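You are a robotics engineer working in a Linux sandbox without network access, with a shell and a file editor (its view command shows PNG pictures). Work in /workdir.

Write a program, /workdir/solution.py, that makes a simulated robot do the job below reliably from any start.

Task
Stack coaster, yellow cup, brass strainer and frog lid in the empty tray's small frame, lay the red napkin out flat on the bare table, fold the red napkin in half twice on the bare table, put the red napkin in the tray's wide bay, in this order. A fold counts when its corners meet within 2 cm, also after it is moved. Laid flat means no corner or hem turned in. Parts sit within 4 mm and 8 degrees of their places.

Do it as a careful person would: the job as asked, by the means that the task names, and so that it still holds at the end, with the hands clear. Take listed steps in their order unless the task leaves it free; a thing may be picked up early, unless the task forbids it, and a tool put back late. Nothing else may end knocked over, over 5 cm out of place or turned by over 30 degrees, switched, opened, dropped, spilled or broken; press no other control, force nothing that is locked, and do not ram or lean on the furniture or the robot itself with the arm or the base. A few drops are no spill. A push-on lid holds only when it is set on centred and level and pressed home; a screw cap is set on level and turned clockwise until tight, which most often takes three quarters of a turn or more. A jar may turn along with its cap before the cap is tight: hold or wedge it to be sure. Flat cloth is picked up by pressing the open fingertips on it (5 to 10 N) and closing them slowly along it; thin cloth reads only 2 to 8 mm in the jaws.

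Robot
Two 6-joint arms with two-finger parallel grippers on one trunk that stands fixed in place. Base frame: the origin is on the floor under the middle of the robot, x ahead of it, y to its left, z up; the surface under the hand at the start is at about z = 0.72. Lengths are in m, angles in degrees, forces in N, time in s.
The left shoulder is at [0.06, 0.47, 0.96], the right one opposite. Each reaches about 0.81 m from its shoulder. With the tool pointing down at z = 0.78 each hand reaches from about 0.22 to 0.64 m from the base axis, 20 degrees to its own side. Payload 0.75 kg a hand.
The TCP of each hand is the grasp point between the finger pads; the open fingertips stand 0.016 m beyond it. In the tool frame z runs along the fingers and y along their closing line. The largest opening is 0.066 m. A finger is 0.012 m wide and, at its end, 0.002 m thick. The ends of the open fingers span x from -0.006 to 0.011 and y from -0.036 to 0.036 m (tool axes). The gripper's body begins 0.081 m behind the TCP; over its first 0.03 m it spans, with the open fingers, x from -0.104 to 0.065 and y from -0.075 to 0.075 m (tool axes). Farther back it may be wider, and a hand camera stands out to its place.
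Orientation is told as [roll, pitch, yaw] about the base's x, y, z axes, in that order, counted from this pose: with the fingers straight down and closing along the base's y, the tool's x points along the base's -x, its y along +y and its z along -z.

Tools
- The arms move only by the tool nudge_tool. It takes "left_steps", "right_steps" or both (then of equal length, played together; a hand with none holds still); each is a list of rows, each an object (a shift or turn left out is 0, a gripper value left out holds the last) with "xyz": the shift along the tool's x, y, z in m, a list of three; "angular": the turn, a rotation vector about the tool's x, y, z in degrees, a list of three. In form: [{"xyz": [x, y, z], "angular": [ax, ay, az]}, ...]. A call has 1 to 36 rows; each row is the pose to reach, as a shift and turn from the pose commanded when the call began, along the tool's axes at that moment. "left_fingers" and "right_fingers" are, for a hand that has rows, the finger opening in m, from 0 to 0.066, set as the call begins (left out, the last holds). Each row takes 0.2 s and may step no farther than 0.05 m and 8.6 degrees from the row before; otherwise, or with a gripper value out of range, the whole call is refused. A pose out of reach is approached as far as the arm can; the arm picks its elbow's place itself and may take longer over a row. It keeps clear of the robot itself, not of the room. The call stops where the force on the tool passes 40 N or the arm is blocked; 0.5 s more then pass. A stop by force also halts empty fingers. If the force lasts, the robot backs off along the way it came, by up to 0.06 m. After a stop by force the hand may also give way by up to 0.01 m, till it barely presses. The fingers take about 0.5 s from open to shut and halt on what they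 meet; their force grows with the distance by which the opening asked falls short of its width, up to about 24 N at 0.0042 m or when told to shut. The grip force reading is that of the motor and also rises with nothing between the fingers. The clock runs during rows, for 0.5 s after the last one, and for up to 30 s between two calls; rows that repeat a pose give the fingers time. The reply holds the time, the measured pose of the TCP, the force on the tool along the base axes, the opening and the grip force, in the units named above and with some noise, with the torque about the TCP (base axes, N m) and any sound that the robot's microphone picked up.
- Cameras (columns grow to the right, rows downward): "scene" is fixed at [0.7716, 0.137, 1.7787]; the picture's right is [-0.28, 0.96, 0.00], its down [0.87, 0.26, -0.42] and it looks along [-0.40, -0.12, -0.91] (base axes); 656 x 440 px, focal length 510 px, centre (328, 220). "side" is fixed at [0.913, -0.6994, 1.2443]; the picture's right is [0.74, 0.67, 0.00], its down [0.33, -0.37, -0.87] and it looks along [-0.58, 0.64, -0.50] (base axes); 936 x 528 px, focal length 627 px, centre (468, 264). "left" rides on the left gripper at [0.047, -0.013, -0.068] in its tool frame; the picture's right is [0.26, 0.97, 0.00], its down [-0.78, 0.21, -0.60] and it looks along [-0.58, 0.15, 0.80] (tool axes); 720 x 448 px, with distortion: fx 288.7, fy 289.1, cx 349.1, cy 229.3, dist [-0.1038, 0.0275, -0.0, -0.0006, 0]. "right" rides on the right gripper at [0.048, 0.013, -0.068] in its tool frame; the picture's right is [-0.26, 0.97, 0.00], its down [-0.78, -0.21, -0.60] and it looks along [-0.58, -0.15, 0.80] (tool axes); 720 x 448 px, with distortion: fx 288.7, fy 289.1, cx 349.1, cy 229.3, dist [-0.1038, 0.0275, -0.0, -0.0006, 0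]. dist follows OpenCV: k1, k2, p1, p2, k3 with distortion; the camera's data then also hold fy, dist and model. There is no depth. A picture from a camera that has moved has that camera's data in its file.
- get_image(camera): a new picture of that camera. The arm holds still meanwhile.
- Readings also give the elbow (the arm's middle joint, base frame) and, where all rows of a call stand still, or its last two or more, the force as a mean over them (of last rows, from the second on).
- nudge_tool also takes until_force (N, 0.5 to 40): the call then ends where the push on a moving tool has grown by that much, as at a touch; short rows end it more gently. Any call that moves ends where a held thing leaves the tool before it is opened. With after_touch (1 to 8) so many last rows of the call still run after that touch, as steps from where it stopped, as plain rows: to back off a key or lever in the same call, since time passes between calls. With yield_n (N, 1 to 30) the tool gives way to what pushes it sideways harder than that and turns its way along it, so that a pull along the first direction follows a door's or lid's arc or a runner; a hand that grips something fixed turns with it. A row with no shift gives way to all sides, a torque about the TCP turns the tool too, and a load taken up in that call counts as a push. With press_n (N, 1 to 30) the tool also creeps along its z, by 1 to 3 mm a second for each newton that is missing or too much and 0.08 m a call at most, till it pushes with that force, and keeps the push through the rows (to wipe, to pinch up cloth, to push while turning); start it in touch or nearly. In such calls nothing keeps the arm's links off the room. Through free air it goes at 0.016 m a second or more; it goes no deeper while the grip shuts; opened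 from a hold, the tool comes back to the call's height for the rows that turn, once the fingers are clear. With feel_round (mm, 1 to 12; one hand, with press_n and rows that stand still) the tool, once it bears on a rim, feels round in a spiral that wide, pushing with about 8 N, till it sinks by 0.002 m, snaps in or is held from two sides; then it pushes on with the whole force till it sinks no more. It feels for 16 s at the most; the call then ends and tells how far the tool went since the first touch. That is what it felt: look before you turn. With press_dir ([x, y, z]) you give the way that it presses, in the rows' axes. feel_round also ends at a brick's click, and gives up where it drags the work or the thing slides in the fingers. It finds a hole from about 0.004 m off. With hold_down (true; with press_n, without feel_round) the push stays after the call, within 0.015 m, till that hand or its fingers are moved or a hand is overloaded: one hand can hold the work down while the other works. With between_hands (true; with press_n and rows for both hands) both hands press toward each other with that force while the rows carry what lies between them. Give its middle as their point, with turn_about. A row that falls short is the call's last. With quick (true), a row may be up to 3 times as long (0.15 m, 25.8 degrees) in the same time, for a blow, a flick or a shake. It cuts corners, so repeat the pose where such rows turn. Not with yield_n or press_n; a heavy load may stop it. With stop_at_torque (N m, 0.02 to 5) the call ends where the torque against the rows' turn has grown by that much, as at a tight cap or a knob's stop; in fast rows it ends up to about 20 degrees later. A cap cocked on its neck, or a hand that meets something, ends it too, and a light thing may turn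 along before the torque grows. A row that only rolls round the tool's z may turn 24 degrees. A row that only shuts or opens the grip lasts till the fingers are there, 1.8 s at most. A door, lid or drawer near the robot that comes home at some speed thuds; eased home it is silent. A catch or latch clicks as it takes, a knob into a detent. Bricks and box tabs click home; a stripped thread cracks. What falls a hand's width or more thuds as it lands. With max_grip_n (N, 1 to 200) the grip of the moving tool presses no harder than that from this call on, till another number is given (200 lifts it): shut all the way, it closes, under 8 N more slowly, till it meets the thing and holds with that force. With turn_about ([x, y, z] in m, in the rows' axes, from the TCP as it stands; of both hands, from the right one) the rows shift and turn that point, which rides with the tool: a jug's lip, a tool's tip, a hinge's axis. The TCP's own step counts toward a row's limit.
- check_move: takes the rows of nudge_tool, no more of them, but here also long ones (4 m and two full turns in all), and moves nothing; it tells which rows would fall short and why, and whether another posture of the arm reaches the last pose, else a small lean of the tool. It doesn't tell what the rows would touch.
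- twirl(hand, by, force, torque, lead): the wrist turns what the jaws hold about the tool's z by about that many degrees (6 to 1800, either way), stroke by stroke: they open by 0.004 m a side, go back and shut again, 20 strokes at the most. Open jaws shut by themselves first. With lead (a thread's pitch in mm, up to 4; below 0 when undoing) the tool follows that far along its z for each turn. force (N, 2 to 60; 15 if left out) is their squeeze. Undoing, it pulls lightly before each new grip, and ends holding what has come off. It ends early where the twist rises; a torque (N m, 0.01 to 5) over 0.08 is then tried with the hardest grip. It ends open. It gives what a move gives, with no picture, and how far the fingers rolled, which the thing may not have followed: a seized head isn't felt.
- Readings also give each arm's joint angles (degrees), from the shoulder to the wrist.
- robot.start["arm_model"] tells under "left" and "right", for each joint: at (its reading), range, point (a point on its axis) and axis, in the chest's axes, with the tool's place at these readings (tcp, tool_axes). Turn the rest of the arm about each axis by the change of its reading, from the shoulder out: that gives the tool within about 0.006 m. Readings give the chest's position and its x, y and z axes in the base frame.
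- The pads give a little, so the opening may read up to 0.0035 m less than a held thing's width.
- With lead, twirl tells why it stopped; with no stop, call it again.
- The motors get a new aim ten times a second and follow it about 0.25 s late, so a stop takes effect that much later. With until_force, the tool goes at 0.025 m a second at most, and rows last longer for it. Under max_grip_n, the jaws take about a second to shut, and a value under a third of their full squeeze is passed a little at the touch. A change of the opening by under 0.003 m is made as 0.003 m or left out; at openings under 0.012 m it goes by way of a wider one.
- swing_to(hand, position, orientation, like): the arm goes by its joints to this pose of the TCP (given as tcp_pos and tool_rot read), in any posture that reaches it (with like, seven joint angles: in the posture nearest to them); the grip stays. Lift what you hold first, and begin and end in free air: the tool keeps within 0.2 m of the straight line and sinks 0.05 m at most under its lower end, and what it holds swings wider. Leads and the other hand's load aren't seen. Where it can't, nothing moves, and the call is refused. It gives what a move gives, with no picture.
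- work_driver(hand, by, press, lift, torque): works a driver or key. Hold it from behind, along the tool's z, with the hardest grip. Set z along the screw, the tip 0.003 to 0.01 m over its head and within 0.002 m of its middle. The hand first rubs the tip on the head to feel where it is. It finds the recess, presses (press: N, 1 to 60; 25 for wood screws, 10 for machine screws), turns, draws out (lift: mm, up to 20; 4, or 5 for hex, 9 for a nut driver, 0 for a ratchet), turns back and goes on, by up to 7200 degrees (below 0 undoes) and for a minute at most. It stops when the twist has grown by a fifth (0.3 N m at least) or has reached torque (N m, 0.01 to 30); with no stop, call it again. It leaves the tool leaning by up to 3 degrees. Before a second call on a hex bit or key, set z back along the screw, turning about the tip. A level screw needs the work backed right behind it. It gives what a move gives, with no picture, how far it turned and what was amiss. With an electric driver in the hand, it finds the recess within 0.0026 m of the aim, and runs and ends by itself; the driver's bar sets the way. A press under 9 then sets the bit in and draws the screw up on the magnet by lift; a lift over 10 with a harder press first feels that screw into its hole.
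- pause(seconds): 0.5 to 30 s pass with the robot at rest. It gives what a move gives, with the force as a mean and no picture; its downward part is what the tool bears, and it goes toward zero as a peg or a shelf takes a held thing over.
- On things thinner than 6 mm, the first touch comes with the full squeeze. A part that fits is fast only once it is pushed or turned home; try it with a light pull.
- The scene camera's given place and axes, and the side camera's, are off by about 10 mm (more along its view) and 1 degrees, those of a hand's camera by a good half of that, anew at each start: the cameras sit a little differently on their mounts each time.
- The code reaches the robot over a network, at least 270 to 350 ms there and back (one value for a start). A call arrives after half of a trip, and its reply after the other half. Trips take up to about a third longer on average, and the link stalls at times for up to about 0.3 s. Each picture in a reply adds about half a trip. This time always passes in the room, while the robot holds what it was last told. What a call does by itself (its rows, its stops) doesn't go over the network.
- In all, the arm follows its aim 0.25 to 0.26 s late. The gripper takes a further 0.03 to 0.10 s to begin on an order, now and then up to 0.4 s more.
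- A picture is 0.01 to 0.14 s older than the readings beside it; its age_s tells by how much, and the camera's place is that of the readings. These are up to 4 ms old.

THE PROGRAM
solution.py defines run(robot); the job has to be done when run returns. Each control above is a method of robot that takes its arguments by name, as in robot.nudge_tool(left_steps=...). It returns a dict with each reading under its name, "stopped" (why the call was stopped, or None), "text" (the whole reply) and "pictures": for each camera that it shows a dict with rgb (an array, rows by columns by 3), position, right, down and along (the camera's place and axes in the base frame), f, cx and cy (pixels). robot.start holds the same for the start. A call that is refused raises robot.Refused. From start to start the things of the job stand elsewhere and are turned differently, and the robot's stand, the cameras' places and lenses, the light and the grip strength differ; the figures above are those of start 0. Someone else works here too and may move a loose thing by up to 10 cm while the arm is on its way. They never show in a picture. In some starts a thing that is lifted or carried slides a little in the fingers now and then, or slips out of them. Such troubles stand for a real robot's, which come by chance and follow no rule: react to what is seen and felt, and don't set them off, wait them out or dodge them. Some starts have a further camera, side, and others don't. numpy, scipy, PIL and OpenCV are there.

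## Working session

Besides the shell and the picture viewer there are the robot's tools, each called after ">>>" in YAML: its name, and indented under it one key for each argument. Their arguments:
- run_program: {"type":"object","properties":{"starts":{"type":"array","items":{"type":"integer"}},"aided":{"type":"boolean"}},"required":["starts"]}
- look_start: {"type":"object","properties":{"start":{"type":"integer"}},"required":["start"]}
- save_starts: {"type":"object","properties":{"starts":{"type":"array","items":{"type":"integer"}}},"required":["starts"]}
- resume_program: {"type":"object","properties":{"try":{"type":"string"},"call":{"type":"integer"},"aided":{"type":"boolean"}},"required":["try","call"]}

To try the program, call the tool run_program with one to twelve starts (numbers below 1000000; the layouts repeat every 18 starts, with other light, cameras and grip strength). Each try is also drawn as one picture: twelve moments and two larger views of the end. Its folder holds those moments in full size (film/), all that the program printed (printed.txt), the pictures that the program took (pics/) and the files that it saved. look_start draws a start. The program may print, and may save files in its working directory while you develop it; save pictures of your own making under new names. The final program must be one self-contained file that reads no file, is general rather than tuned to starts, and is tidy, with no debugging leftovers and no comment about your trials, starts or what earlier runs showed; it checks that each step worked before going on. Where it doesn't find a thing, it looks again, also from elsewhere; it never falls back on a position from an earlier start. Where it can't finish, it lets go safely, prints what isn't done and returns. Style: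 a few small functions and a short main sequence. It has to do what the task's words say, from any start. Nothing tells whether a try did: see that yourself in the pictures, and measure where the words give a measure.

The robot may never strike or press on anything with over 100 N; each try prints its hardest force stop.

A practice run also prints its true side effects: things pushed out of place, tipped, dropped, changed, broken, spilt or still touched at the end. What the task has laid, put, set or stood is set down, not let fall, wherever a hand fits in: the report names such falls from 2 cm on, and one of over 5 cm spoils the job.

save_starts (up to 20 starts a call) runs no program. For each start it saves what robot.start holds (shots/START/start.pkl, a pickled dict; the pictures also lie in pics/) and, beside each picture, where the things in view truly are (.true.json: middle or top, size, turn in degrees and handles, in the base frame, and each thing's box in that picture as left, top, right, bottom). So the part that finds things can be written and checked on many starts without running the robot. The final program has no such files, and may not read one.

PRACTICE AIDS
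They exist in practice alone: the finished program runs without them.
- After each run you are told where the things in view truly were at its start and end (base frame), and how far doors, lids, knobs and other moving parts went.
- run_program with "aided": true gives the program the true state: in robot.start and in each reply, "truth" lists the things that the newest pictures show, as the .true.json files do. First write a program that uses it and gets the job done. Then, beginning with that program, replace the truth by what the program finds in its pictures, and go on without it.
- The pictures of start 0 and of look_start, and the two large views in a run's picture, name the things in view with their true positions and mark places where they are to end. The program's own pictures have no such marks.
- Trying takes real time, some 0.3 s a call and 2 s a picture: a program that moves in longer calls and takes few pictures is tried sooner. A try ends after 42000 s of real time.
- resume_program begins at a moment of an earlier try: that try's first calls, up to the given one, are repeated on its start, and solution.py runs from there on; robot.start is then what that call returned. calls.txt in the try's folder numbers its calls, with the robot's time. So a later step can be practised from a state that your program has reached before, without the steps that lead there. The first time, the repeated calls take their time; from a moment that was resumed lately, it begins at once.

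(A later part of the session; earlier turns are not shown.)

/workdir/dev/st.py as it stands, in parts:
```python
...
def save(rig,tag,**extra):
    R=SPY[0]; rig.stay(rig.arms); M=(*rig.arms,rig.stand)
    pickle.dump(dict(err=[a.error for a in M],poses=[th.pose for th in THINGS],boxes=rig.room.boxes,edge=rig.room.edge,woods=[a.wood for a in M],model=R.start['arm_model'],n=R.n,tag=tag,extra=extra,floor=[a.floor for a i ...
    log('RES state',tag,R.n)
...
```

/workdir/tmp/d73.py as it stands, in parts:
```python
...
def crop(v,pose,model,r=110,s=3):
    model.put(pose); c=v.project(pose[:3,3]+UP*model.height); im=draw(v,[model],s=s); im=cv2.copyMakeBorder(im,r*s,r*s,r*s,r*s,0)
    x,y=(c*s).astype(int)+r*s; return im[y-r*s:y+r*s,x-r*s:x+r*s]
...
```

View /workdir/tmp/v.png

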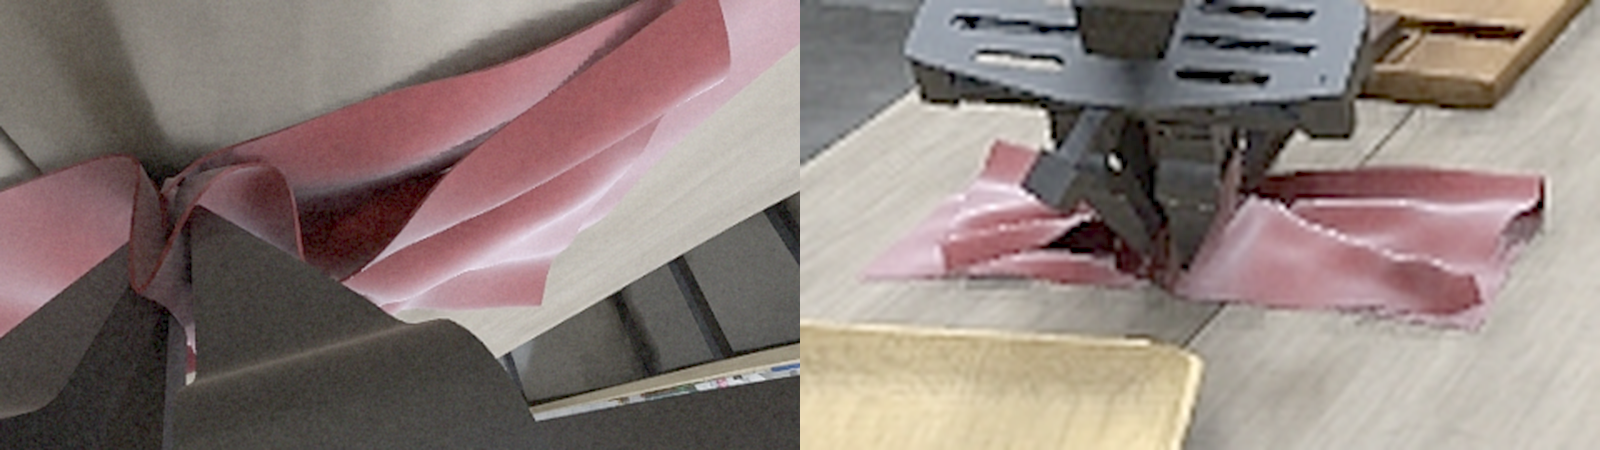

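```bash
cd /workdir && ls -d runs/05[35]*; grep -hE "^RES|^NAP" runs/053_start0/dev.txt runs/055_start0/dev.txt | cut -c1-200 | tail -30; python3 - <<'E'
from PIL import Image,ImageDraw
import glob
fs=[f for r in ('053','055') for f in sorted(glob.glob(f'/workdir/runs/{r}_start0/pics/*side.png'))[-6:]]
W=Image.new('RGB',(1680,280*((len(fs)+3)//4)))
for i,f in enumerate(fs):
    im=Image.open(f).crop((330,110,750,390)).resize((420,280),Image.LANCZOS); ImageDraw.Draw(im).text((2,2),f[14:17]+f[-12:],fill=(0,255,0)); W.paste(im,(420*(i%4),280*(i//4)))
W.save('/workdir/tmp/v.png')
E
```

```text
runs/053_start0
runs/055_start0
RES err (np.float64(37.0), [[-23.0, -4.0, 4.0], [12.0, -1.0, -8.0], [6.0, -3.0, 10.0], [5.0, 7.0, -8.0]])
NAP [[0.305, 0.074, 0.733], [0.34, 0.077, 0.721], [0.334, 0.075, 0.739], [0.333, 0.085, 0.721]] 0.26 0.752
RES {'name': 'red napkin', 'centre': [0.394, 0.018, 0.729], 'corners': [[0.469, 0.079, 0.735], [0.305, 0.074, 0.733], [0.327, -0.043, 0.734], [0.453, -0.054, 0.732]], 'top_z': 0.752, 'own_corners': [[
RES Q dict(do='f1a f1b f2a f2b',over=.010,lat=.004)
NAP [[0.566, 0.159, 0.732], [0.305, 0.141, 0.721], [0.315, -0.127, 0.721], [0.581, -0.113, 0.731]] 0.95 0.734
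RES sweep left [-0. -3.  1.] [-0. -4. -2.] [-3. -8. -2.] w 0.0016
RES sweep right [-0.  3. -0.] [-0.  3. -1.] [ 0.  5. -1.] w 0.0014
NAP [[0.451, 0.175, 0.721], [0.569, 0.044, 0.801], [0.401, -0.149, 0.813], [0.274, -0.034, 0.721]] 0.74 0.824
RES f1a 11
NAP [[0.451, 0.175, 0.721], [0.569, 0.044, 0.801], [0.401, -0.149, 0.812], [0.274, -0.034, 0.721]] 0.74 0.824
NAP [[0.445, 0.179, 0.721], [0.443, 0.171, 0.722], [0.269, -0.027, 0.726], [0.274, -0.034, 0.721]] 0.51 0.739
RES f1 17 L [4, -7, 1] R [-8, 2, 5] [  8. 264.   9. 273.]
NAP [[0.445, 0.179, 0.721], [0.443, 0.171, 0.722], [0.269, -0.027, 0.726], [0.274, -0.034, 0.721]] 0.51 0.739
RES see right [-17.   3.]
RES sweep left [-2. -2. -2.] [-2. -3. -2.] [-3. -5. -2.] w 0.003
RES sweep right [ 5. -2. -1.] [ 5. -2. -1.] [ 8. -1. -1.] w 0.0019
NAP [[0.44, 0.176, 0.721], [0.433, 0.17, 0.721], [0.273, -0.035, 0.734], [0.281, -0.035, 0.721]] 0.44 0.749
RES tips T,B in hand [-27, 1, 10] [-19, 1, -3]
NAP [[0.26, 0.062, 0.763], [0.262, 0.068, 0.795], [0.259, 0.066, 1.015], [0.264, 0.059, 1.003]] 0.12 1.026
RES hang 31 H 0.0438 free T-B [2, 6, 32] held T-B [-5, 7, 12]
NAP [[0.312, 0.06, 0.73], [0.366, 0.097, 0.745], [0.451, 0.063, 0.822], [0.456, 0.057, 0.809]] 0.3 0.833
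RES far (0.14, 0.085) B [312, 60, 730] T-B [54, 37, 15]
NAP [[0.314, 0.062, 0.728], [0.368, 0.096, 0.746], [0.479, 0.063, 0.807], [0.484, 0.057, 0.794]] 0.33 0.817
RES far (0.17, 0.07) B [314, 62, 728] T-B [54, 34, 18]
NAP [[0.332, 0.07, 0.728], [0.386, 0.094, 0.75], [0.511, 0.064, 0.795], [0.515, 0.057, 0.782]] 0.36 0.806
RES far (0.2, 0.06) B [332, 70, 728] T-B [54, 24, 22]
NAP [[0.319, 0.066, 0.73], [0.376, 0.109, 0.743], [0.354, 0.089, 0.756], [0.359, 0.082, 0.743]] 0.27 0.769
RES held (np.float64(73.0), [[-33.0, -21.0, -13.0], [24.0, 22.0, 0.0], [2.0, 2.0, 13.0], [7.0, -5.0, 0.0]])
NAP [[0.318, 0.066, 0.726], [0.373, 0.114, 0.732], [0.348, 0.089, 0.731], [0.358, 0.084, 0.722]] 0.28 0.753
RES f2 46 (np.float64(73.0), [[-31.0, -22.0, -2.0], [24.0, 26.0, 4.0], [-1.0, 1.0, 3.0], [9.0, -4.0, -6.0]])
```

View /workdir/tmp/v.png

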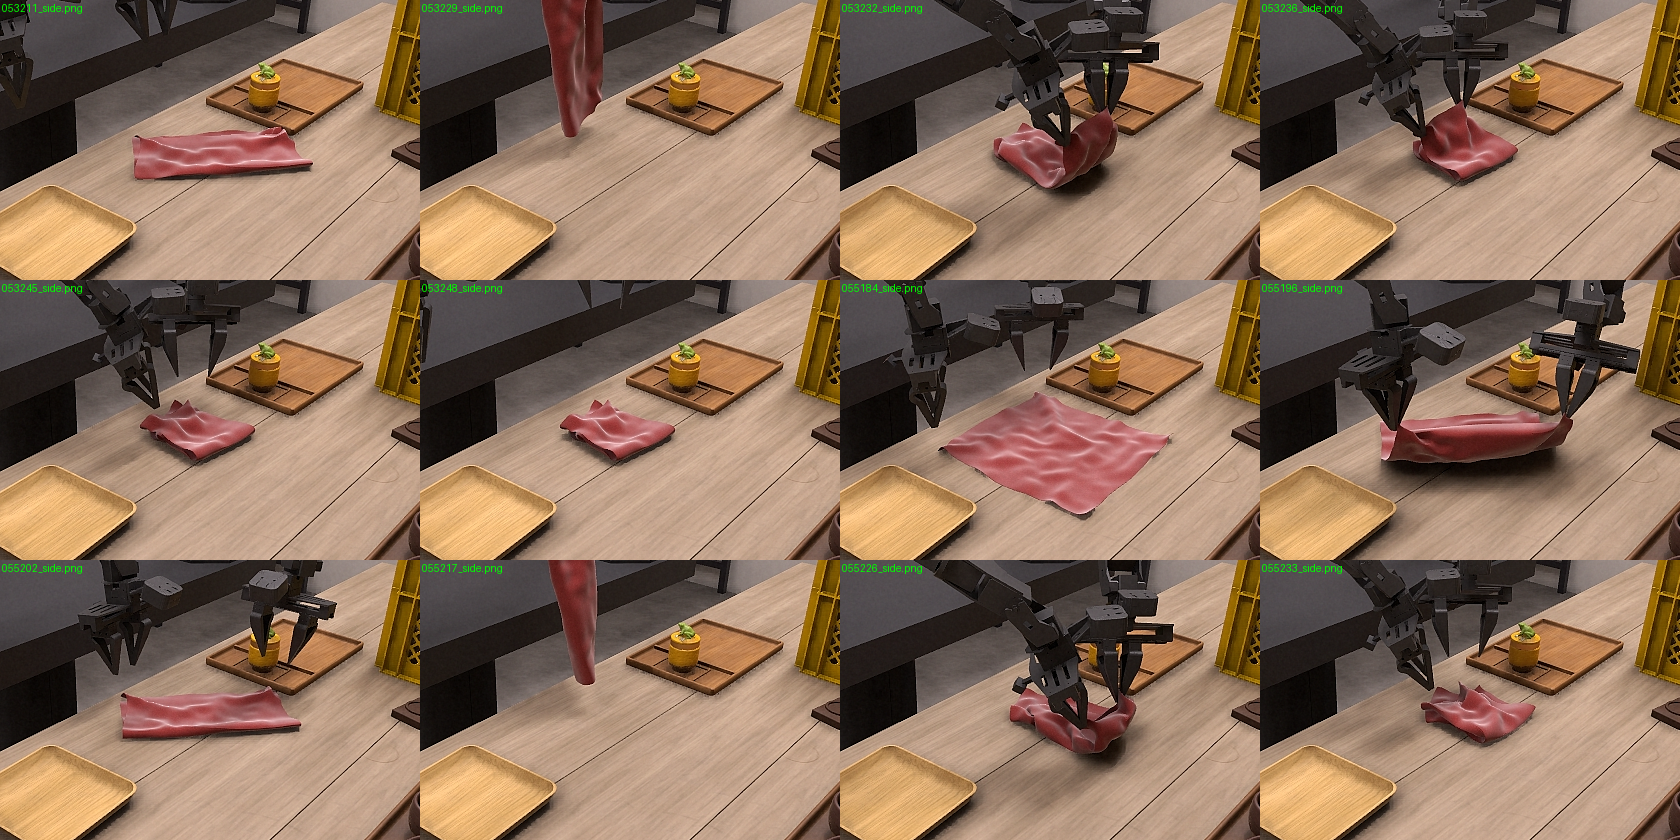

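```bash
cd /workdir && wc -l src/* dev/*.py
```

```text
   100 src/a_base.py
    89 src/b1_room.py
   248 src/b2_robot.py
   269 src/c_vision.py
   137 src/d_survey.py
   213 src/e_stack.py
   113 src/f_cloth.py
    78 src/g_lay.py
   230 src/h_fold.py
    20 dev/cam.py
    17 dev/col.py
   102 dev/fit0.py
    58 dev/fit1.py
    72 dev/fit2.py
    21 dev/fric.py
   139 dev/hooks.py
    28 dev/kin.py
    56 dev/log1.py
    28 dev/sfm.py
    38 dev/st.py
    22 dev/x1.py
    12 dev/x10.py
    24 dev/x11.py
    14 dev/x12.py
    75 dev/x13.py
    18 dev/x2.py
     7 dev/x3.py
    13 dev/x4.py
    21 dev/x5.py
   116 dev/x6.py
    79 dev/x7.py
    19 dev/x8.py
    38 dev/x9.py
  2514 total
```

```bash
cd /workdir && cat src/a_base.py src/b1_room.py src/b2_robot.py
```

```text
"""Stacks a guest tea set in its tray, then lays out, folds and stows the napkin.

The scene camera finds things and checks each step; the hand cameras calibrate the arms
and measure close up. A hand's pose is that of the point between its fingertips.
Lengths are in metres and angles in degrees unless a comment says otherwise.
"""
import copy

import cv2
import numpy as np
from scipy import ndimage
from scipy.optimize import least_squares
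from scipy.spatial.transform import Rotation

TABLE = 0.72                 # height of the table top
TIP = 0.016                  # fingertips beyond the TCP
OPEN = 0.066                 # largest finger opening
UP = np.array([0.0, 0.0, 1.0])


class Trouble(Exception):
    """A step that could not be done."""


# ---------------------------------------------------------------- geometry

def turn(vector):
    """Rotation matrix of a rotation vector in radians."""
    return cv2.Rodrigues(np.asarray(vector, float))[0]


def frame(rotation=np.eye(3), position=(0, 0, 0)):
    pose = np.eye(4)
    pose[:3, :3], pose[:3, 3] = rotation, position
    return pose


def level(position, yaw=0.0):
    return frame(turn(UP * np.radians(yaw)), position)


def hand_pose(tip, yaw=0.0, lean=0.0):
    """Fingers down, closing across the heading yaw and leaning toward it."""
    return level(tip, yaw) @ frame(turn([0, -np.radians(lean), 0]) @ np.diag([-1.0, 1, -1]))


def aimed(target, yaw, lean, away):
    """A hand pose at a distance from the target, which then shows clear of the fingers in its camera."""
    return hand_pose(target, yaw, lean) @ frame(position=[0.3 * away - 0.014, 0, -away])


def shifted(pose, by):
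    return frame(position=by) @ pose


def nudged(pose, change):
    """The pose after a shift and a turn (radians) about its own origin."""
    return frame(turn(change[3:]) @ pose[:3, :3], pose[:3, 3] + change[:3])


def apply(pose, points):
    return np.asarray(points) @ pose[:3, :3].T + pose[:3, 3]


def gap(a, b):
    """Shift and rotation vector (radians) from pose a to pose b, in base axes."""
    return b[:3, 3] - a[:3, 3], Rotation.from_matrix(b[:3, :3] @ a[:3, :3].T).as_rotvec()


def between(a, b, share):
    shift, spin = gap(a, b)
    return frame(turn(spin * share) @ a[:3, :3], a[:3, 3] + shift * share)


def norm(v):
    return np.linalg.norm(v, axis=-1)


def dot(a, b):
    return np.sum(a * b, axis=-1)


def unit(v):
    return v / (norm(v)[..., None] + 1e-12)


def heading(v):
    return np.degrees(np.arctan2(v[1], v[0]))


def toward(yaw):
    return np.array([np.cos(np.radians(yaw)), np.sin(np.radians(yaw)), 0.0])


def wrap(angle, period=360):
    return (angle + period / 2) % period - period / 2


def at_height(point, height):
    return np.array([point[0], point[1], TABLE + height])


# ---------------------------------------------------------------- keeping clear

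def hand_balls():
    """Balls that enclose a hand, fingers first: x, y, z and radius in its frame, and the side it opens to."""
    fingers = [(0, side * r / 2, -back, r, side) for back, r in ((.03, .009), (.055, .015), (.08, .021))
               for side in (-1, 1)]
    rail = [(x, y, -.11, .017, 0) for x in (-.015, .015) for y in (-.06, -.03, 0, .03, .06)]
    camera = [(x, y, -.093, .016, 0) for x in (.04, .053) for y in (-.012, .012)]
    rest = [(-.05, 0, -.125, .025, 0), (-.085, 0, -.125, .028, 0), (-.085, 0, -.15, .025, 0),
            (0, 0, -.15, .04, 0), (0, 0, -.19, .04, 0)]
    return np.array(fingers + rail + camera + rest)


class Room:
    """What the arms must keep clear of, and how far poses fail to."""

    BALLS = hand_balls()
    RADII = np.r_[BALLS[:, 3], [.04] * 5]
    MARGIN = 0.007

    def __init__(self):
        self.boxes, self.edge = {}, None
        self.put("platform", [-.04, 0, .81], [.218, .62, .05])

    def put(self, name, middle, half, yaw=0.0):
        self.boxes[name] = (level(middle, yaw), np.array(half))

    def top_near(self, point, radius):
        """The height of the tallest thing on the table within a radius of a point."""
        return max([TABLE] + [pose[2, 3] + half[2] for pose, half in self.boxes.values() if norm(
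            np.maximum(np.abs((point - pose[:3, 3]) @ pose[:3, :2]) - half[:2], 0)) <= radius])

    def bare(self, points, margin):
        """Whether all points lie on the bare table, with a margin to its edge and to the things on it."""
        return all(point[0] > self.edge + margin and self.top_near(point, margin) == TABLE for point in points)

    def arm_strain(self, arm, poses, width):
        """For a stack of poses: the centres of the arm's balls, and by how much each limit is passed."""
        elbow, wrist, angles = arm.posture(poses)
        local = self.BALLS[:, :3] + np.outer(self.BALLS[:, 4], [0, width / 2, 0])
        hand = np.einsum("nij,kj->nki", poses[:, :3, :3], local) + poses[:, None, :3, 3]
        balls = np.hstack([hand, wrist[:, None] + (elbow - wrist)[:, None] * np.linspace(0, 1, 5)[:, None]])
        span = norm(wrist - arm.shoulder)[:, None]
        over = [span - 0.57, 0.2 - span, (np.abs(angles) - [150, 118, 165]) / 500, (18 - angles[:, 1:2]) / 500,
                (TABLE + self.MARGIN + self.RADII - balls[..., 2])[:, 6:]]
        for pose, half in self.boxes.values():
            beyond = np.abs((balls - pose[:3, 3]) @ pose[:3, :3]) - half
            over.append(self.RADII + self.MARGIN - norm(np.maximum(beyond, 0)) - np.minimum(beyond.max(-1), 0))
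        return balls, np.hstack(over)

    def strain(self, poses, widths):
        """By how much each limit is passed, for stacks of poses of one or both arms."""
        parts = [self.arm_strain(arm, poses[arm], widths[arm]) for arm in poses]
        over = [part[1] for part in parts]
        if len(parts) == 2:
            apart = norm(parts[0][0][:, :, None] - parts[1][0][:, None]) - self.RADII - self.RADII[:, None]
            over.append(1.5 * self.MARGIN - apart.min(-1))
        return np.maximum(np.hstack(over), 0)

    def ease(self, goals, widths, give, change=None):
        """Poses near the goals that pass no limit, the change that leads to them and the strain left.

        give tells, for each arm that may yield, how readily it does: the shift, then the turns
        about its heading, its closing line and the vertical.
        """
        scale = np.concatenate([np.r_[[g[0]] * 3, np.radians(g[1:])] for g in give.values()])
        last = np.zeros(len(scale)) if change is None else change
        change, probes = last, np.vstack([np.zeros(len(scale)), np.eye(len(scale)) * 0.01])

        def varied(changes):
            poses = {arm: np.repeat(goal[None], len(changes), 0) for arm, goal in goals.items()}
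            for arm, part in zip(give, np.split(changes * scale, len(give), 1)):
                axes = level([0, 0, 0], heading(goals[arm][:3, 1]) - 90)[:3, :3]
                tilt, spin = (Rotation.from_rotvec(part[:, 3:] * share @ axes.T) for share in ([1, 1, 0], [0, 0, 1]))
                poses[arm][:, :3, :3] = (spin * tilt).as_matrix() @ goals[arm][:3, :3]
                poses[arm][:, :3, 3] += part[:, :3]
            return poses

        for count in range(30):
            over = self.strain(varied(change + probes), widths) / 0.001
            slope = (over[1:] - over[0]) / 0.01
            step = np.linalg.solve(slope @ slope.T + np.eye(len(scale)), -slope @ over[0] - change + 0.5 * last)
            if norm(step) < 0.01:
                break
            change = change + step / max(1, norm(step) / (0.5 * 0.85 ** count))
        poses = varied(change[None])
        return {arm: poses[arm][0] for arm in give}, change, self.strain(poses, widths).max()


# ---------------------------------------------------------------- the robot

# How readily a hand yields, as Room.ease takes it.
FREE = (0.01, 15, 15, 15)    # empty, in the air
HELD = (0, 15, 20, 15)       # with cloth in its fingers
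LEVEL = (0, 0, 15, 4)        # both fingertips at one height


class Arm:
    """Kinematics of one arm, with its lag and the errors that its readings do not show."""

    JOINTS = [0, 1, 3, 4, 5, 6]
    # Spread of the errors: joint zeros (radians), base shift, camera shift and turn.
    SPREAD = np.array([.012, .008, .008, .04, .04, .05] + [.006] * 3 + [.004] * 3 + [.008] * 3)
    # How far friction lets each joint trail its command.
    PLAY = np.radians([.15, .65, .42, .1, .12, .1])

    def __init__(self, side, start):
        model, chest = start["arm_model"][side], np.array(start["chest position"])
        self.side = side
        self.zero = np.radians(model["at"])[self.JOINTS]
        self.limits = np.radians(model["range"])[self.JOINTS]
        self.points = np.array(model["point"])[self.JOINTS] + chest
        self.axes = unit(np.array(model["axis"])[self.JOINTS])
        tool = Rotation.from_matrix(np.array(model["tool_axes"]).T).as_matrix()
        self.tool = frame(tool, model["tcp"] + chest) @ frame(position=UP * TIP)
        self.shoulder = self.points[1]
        self.error, self.wood = np.zeros(len(self.SPREAD)), None
        self.floor = 0.0             # how high the fingertips seem to be when they touch the table
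        self.note(start)
        self.play = np.zeros(6)
        self.take_stock()

    def note(self, reply):
        angles = Rotation.from_euler("xyz", reply[self.side + "_tool_rot"], degrees=True)
        tcp = frame(angles.as_matrix() @ np.diag([-1.0, 1, -1]), reply[self.side + "_tcp_pos"])
        self.read = tcp @ frame(position=UP * TIP)
        self.joints = self.solve(self.read, np.radians(reply[self.side + "_joint angles"])[self.JOINTS])[0]
        self.width = reply[self.side + "_grip_width"]

    def take_stock(self):
        """Counts what the hand has missed so far as done, so that the next move makes up for it."""
        self.sent = self.chain(self.joints + self.play)[0]

    def chain(self, joints):
        """The hand's pose, and a point and the axis of each joint."""
        pose, points, axes = np.eye(4), [], []
        for point, axis, angle in zip(self.points, self.axes, joints - self.zero):
            points.append(apply(pose, point))
            axes.append(pose[:3, :3] @ axis)
            spin = turn(axis * angle)
            pose = pose @ frame(spin, point - spin @ point)
        return pose @ self.tool, np.array(points), np.array(axes)

    def solve(self, pose, joints):
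        """Joint angles near the given ones for a pose, and how far they miss it."""
        for _ in range(25):
            now, points, axes = self.chain(joints)
            miss = np.concatenate(gap(now, pose))
            if norm(miss) < 2e-5:
                break
            slope = np.hstack([np.cross(axes, now[:3, 3] - points), axes]).T
            step = slope.T @ np.linalg.solve(slope @ slope.T + 1e-4 * np.eye(6), miss)
            joints = np.clip(joints + step / max(1, 2 * norm(step)), *self.limits.T)
        return joints, norm(miss)

    def posture(self, poses):
        """For a stack of hand poses: elbows, wrists, and the wrist's swing, bend and roll in degrees."""
        fingers = poses[:, :3, 2]
        wrist = poses[:, :3, 3] - 0.216 * fingers
        span = norm(wrist - self.shoulder)[:, None]
        out = (wrist - self.shoulder) / span
        hinge = unit(np.cross(UP, out))
        along = (span ** 2 + 0.306 ** 2 - 0.3 ** 2) / (2 * span)
        elbow = self.shoulder + out * along + np.cross(out, hinge) * np.sqrt(np.maximum(0.306 ** 2 - along ** 2, 0))
        fore = unit(wrist - elbow)
        axis = unit(np.cross(fore, fingers))
        swing = np.arctan2(dot(np.cross(hinge, axis), fore), dot(hinge, axis))
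        roll = np.arctan2(dot(np.cross(axis, poses[:, :3, 1]), fingers), dot(axis, poses[:, :3, 1]))
        return elbow, wrist, np.degrees([swing, np.arccos(np.clip(dot(fore, fingers), -1, 1)), roll]).T

    def halfway(self, a, b):
        """A pose between two, on the way round that the wrist can roll."""
        middle = between(a, b, 0.5)
        rolls = self.posture(np.array([a, middle, b]))[2][:, 2]
        return nudged(middle, np.r_[0, 0, 0, middle[:3, 2] * np.pi * (abs(rolls[1] - rolls[::2].mean()) > 90)])

    def true_pose(self, joints, error):
        return shifted(self.chain(joints + error[:6])[0], error[6:9])

    @property
    def pose(self):
        return self.true_pose(self.joints, self.error)

    @property
    def tip(self):
        return self.pose[:3, 3]

    def pressing(self, force):
        """The options that make a call press straight down."""
        return {"press_n": force, "press_dir": (-self.pose[2, :3]).tolist()}

    def outline(self):
        """Centres and radii of balls that cover the whole arm."""
        elbow, wrist, _ = self.posture(self.pose[None])
        links = np.vstack([np.linspace(wrist[0], elbow[0], 12), np.linspace(elbow[0], self.shoulder, 10)])
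        hand = Room.BALLS[:, :3] + np.outer(Room.BALLS[:, 4], [0, self.width / 2, 0])
        tips = [(0, side * self.width / 2, -back) for side in (-1, 1) for back in (.005, .017, .042)]
        return (np.vstack([apply(self.pose, np.vstack([hand, tips])), links]),
                np.r_[Room.BALLS[:, 3], [.005, .007, .012] * 2, [.03] * 12, [.045] * 10])

    def lead(self, poses):
        """Commands that take the hand truly through the poses, each with the joints' share of play."""
        joints, anchor, play, last, out = self.joints, self.joints, self.play, self.sent, []
        for pose in poses:
            joints = self.solve(shifted(pose, -self.error[6:9]), joints + self.error[:6])[0] - self.error[:6]
            moved = np.abs(joints - anchor) > 0.001
            play = np.where(moved, self.PLAY * np.sign(joints - anchor), play)
            anchor = np.where(moved, joints, anchor)
            command = self.chain(anchor + play)[0]
            shift, spin = gap(last, command)
            last = between(last, command, 1 / max(1, norm(shift) / 0.046, norm(spin) / 0.11))
            out.append((last, play))
        return out

    def row(self, command):
        """The step from the last command to this one, as nudge_tool takes it."""
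        step = frame(position=UP * TIP) @ np.linalg.inv(self.sent) @ command @ frame(position=-UP * TIP)
        return {"xyz": step[:3, 3].tolist(),
                "angular": Rotation.from_matrix(step[:3, :3]).as_rotvec(degrees=True).tolist()}


class Rig:
    """Both arms and the cameras."""

    def __init__(self, robot):
        self.robot = robot
        self.left, self.right = Arm("left", robot.start), Arm("right", robot.start)
        self.arms = (self.left, self.right)
        self.room, self.stand = Room(), Stand()

    def look(self, arm=None):
        """A new picture from a hand's camera, or else from the scene camera."""
        mount = arm or self.stand
        picture = self.robot.get_image(camera=mount.side)["pictures"][mount.side]
        return View(picture, mount, [other for other in self.arms if other is not arm])

    def ease(self, stations, give, grip=None, alone=False):
        """The stations, changed so as to keep clear and in reach, and the worst strain that is left."""
        eased, change, worst = [], None, 0.0
        widths = {arm: arm.width if grip is None or arm not in stations[0] else grip for arm in self.arms}
        for goals in stations:
            others = {} if alone else now(self.arms)
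            poses, change, strain = self.room.ease({**others, **goals}, widths, {arm: give for arm in goals}, change)
            eased.append(poses)
            worst = max(worst, strain)
        return eased, worst

    def steer(self, *stations, give=HELD, **options):
        """A move on which the hands turn aside as far as they must."""
        way = fill([now(stations[0]), *stations], 0.04, 12)
        way, strain = self.ease(way, give, options.get("grip"))
        if strain > Room.MARGIN:
            raise Trouble("no clear way for the arms")
        return self.move(*way, **options)

    def travel(self, goals, over=0.13, give=FREE, speed=0.17, **options):
        """Takes the hands up to a height over the table, across and down to their goals."""
        def raised(pose):
            return shifted(pose, UP * max(0, TABLE + over - pose[2, 3]))

        first, last = ({arm: raised(poses[arm]) for arm in goals} for poses in (now(goals), goals))
        halfway = {arm: arm.halfway(first[arm], last[arm]) for arm in goals}
        return self.steer(first, halfway, last, goals, give=give, speed=speed, **options)

    def move(self, *stations, speed=0.14, grip=None, free=True, **options):
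        """Takes the hands through stations, each a pose for every moving arm. True unless stopped.

        What a free move misses, the next one makes up for; not so where a touch may hold it back.
        """
        arms = list(stations[0])
        dense = fill([now(arms), *stations], 0.2 * speed, 5.0)
        plans = {arm: arm.lead([station[arm] for station in dense]) for arm in arms}
        for first in range(0, len(dense), 27):
            part = {arm: plan[first:first + 27] for arm, plan in plans.items()}
            if not self.send({arm: [arm.row(pose) for pose, _ in plan] for arm, plan in part.items()}, grip, options):
                return False
            for arm, plan in part.items():
                arm.sent, arm.play = plan[-1]
        for arm in arms:
            if free:
                arm.take_stock()
        return True

    def send(self, rows, grip, options):
        call = dict(options)
        for arm in rows:
            call[arm.side + "_steps"] = rows[arm]
            if grip is not None:
                call[arm.side + "_fingers"] = float(grip)
        try:
            reply = self.robot.nudge_tool(**call)
        except self.robot.Refused as refusal:
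            raise Trouble(f"a move was refused ({refusal})")
        short = bool(reply["stopped"]) or "out of reach" in reply["text"]
        for arm in self.arms:
            arm.note(reply)
            if arm in rows and (short or "press_n" in options):
                arm.take_stock()
        return not short

    def lower(self, goals, hover=0.005, within=0.0012, point=(0, 0, 0)):
        """Stops over the goals to correct what a point of the hand misses, then goes down. False if held up."""
        def off(arm):
            return norm(apply(arm.pose - goals[arm], point)[:2]) > within

        if not self.move(lifted(goals, hover), speed=0.045):
            return False
        for _ in range(4):
            if arms := list(filter(off, goals)):
                self.move({arm: shifted(goals[arm], UP * (arm.tip[2] - goals[arm][2, 3] - .0005)) for arm in arms})
        return self.move(goals, speed=0.02, free=False) and all(arm.tip[2] < goals[arm][2, 3] + .004 for arm in goals)

    def stay(self, arms, rows=1, grip=None, **options):
        self.send({arm: [{"xyz": [0, 0, 0]}] * rows for arm in arms}, grip, options)

    def press(self, arm, force, rows, grip=None, **options):
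        self.stay([arm], rows, grip, **arm.pressing(force), **options)


def now(arms):
    return {arm: arm.pose for arm in arms}


def lifted(poses, height):
    return {arm: shifted(pose, UP * height) for arm, pose in poses.items()}


def fill(stations, shift, spin):
    """The stations after the first, with more between them so that no step exceeds shift or spin."""
    dense = []
    for last, goals in zip(stations, stations[1:]):
        gaps = [gap(last[arm], goals[arm]) for arm in goals]
        count = max(1, int(np.ceil(max(max(norm(s) / shift, np.degrees(norm(r)) / spin) for s, r in gaps))))
        dense += [{arm: between(last[arm], goals[arm], (k + 1) / count) for arm in goals} for k in range(count)]
    return dense
```

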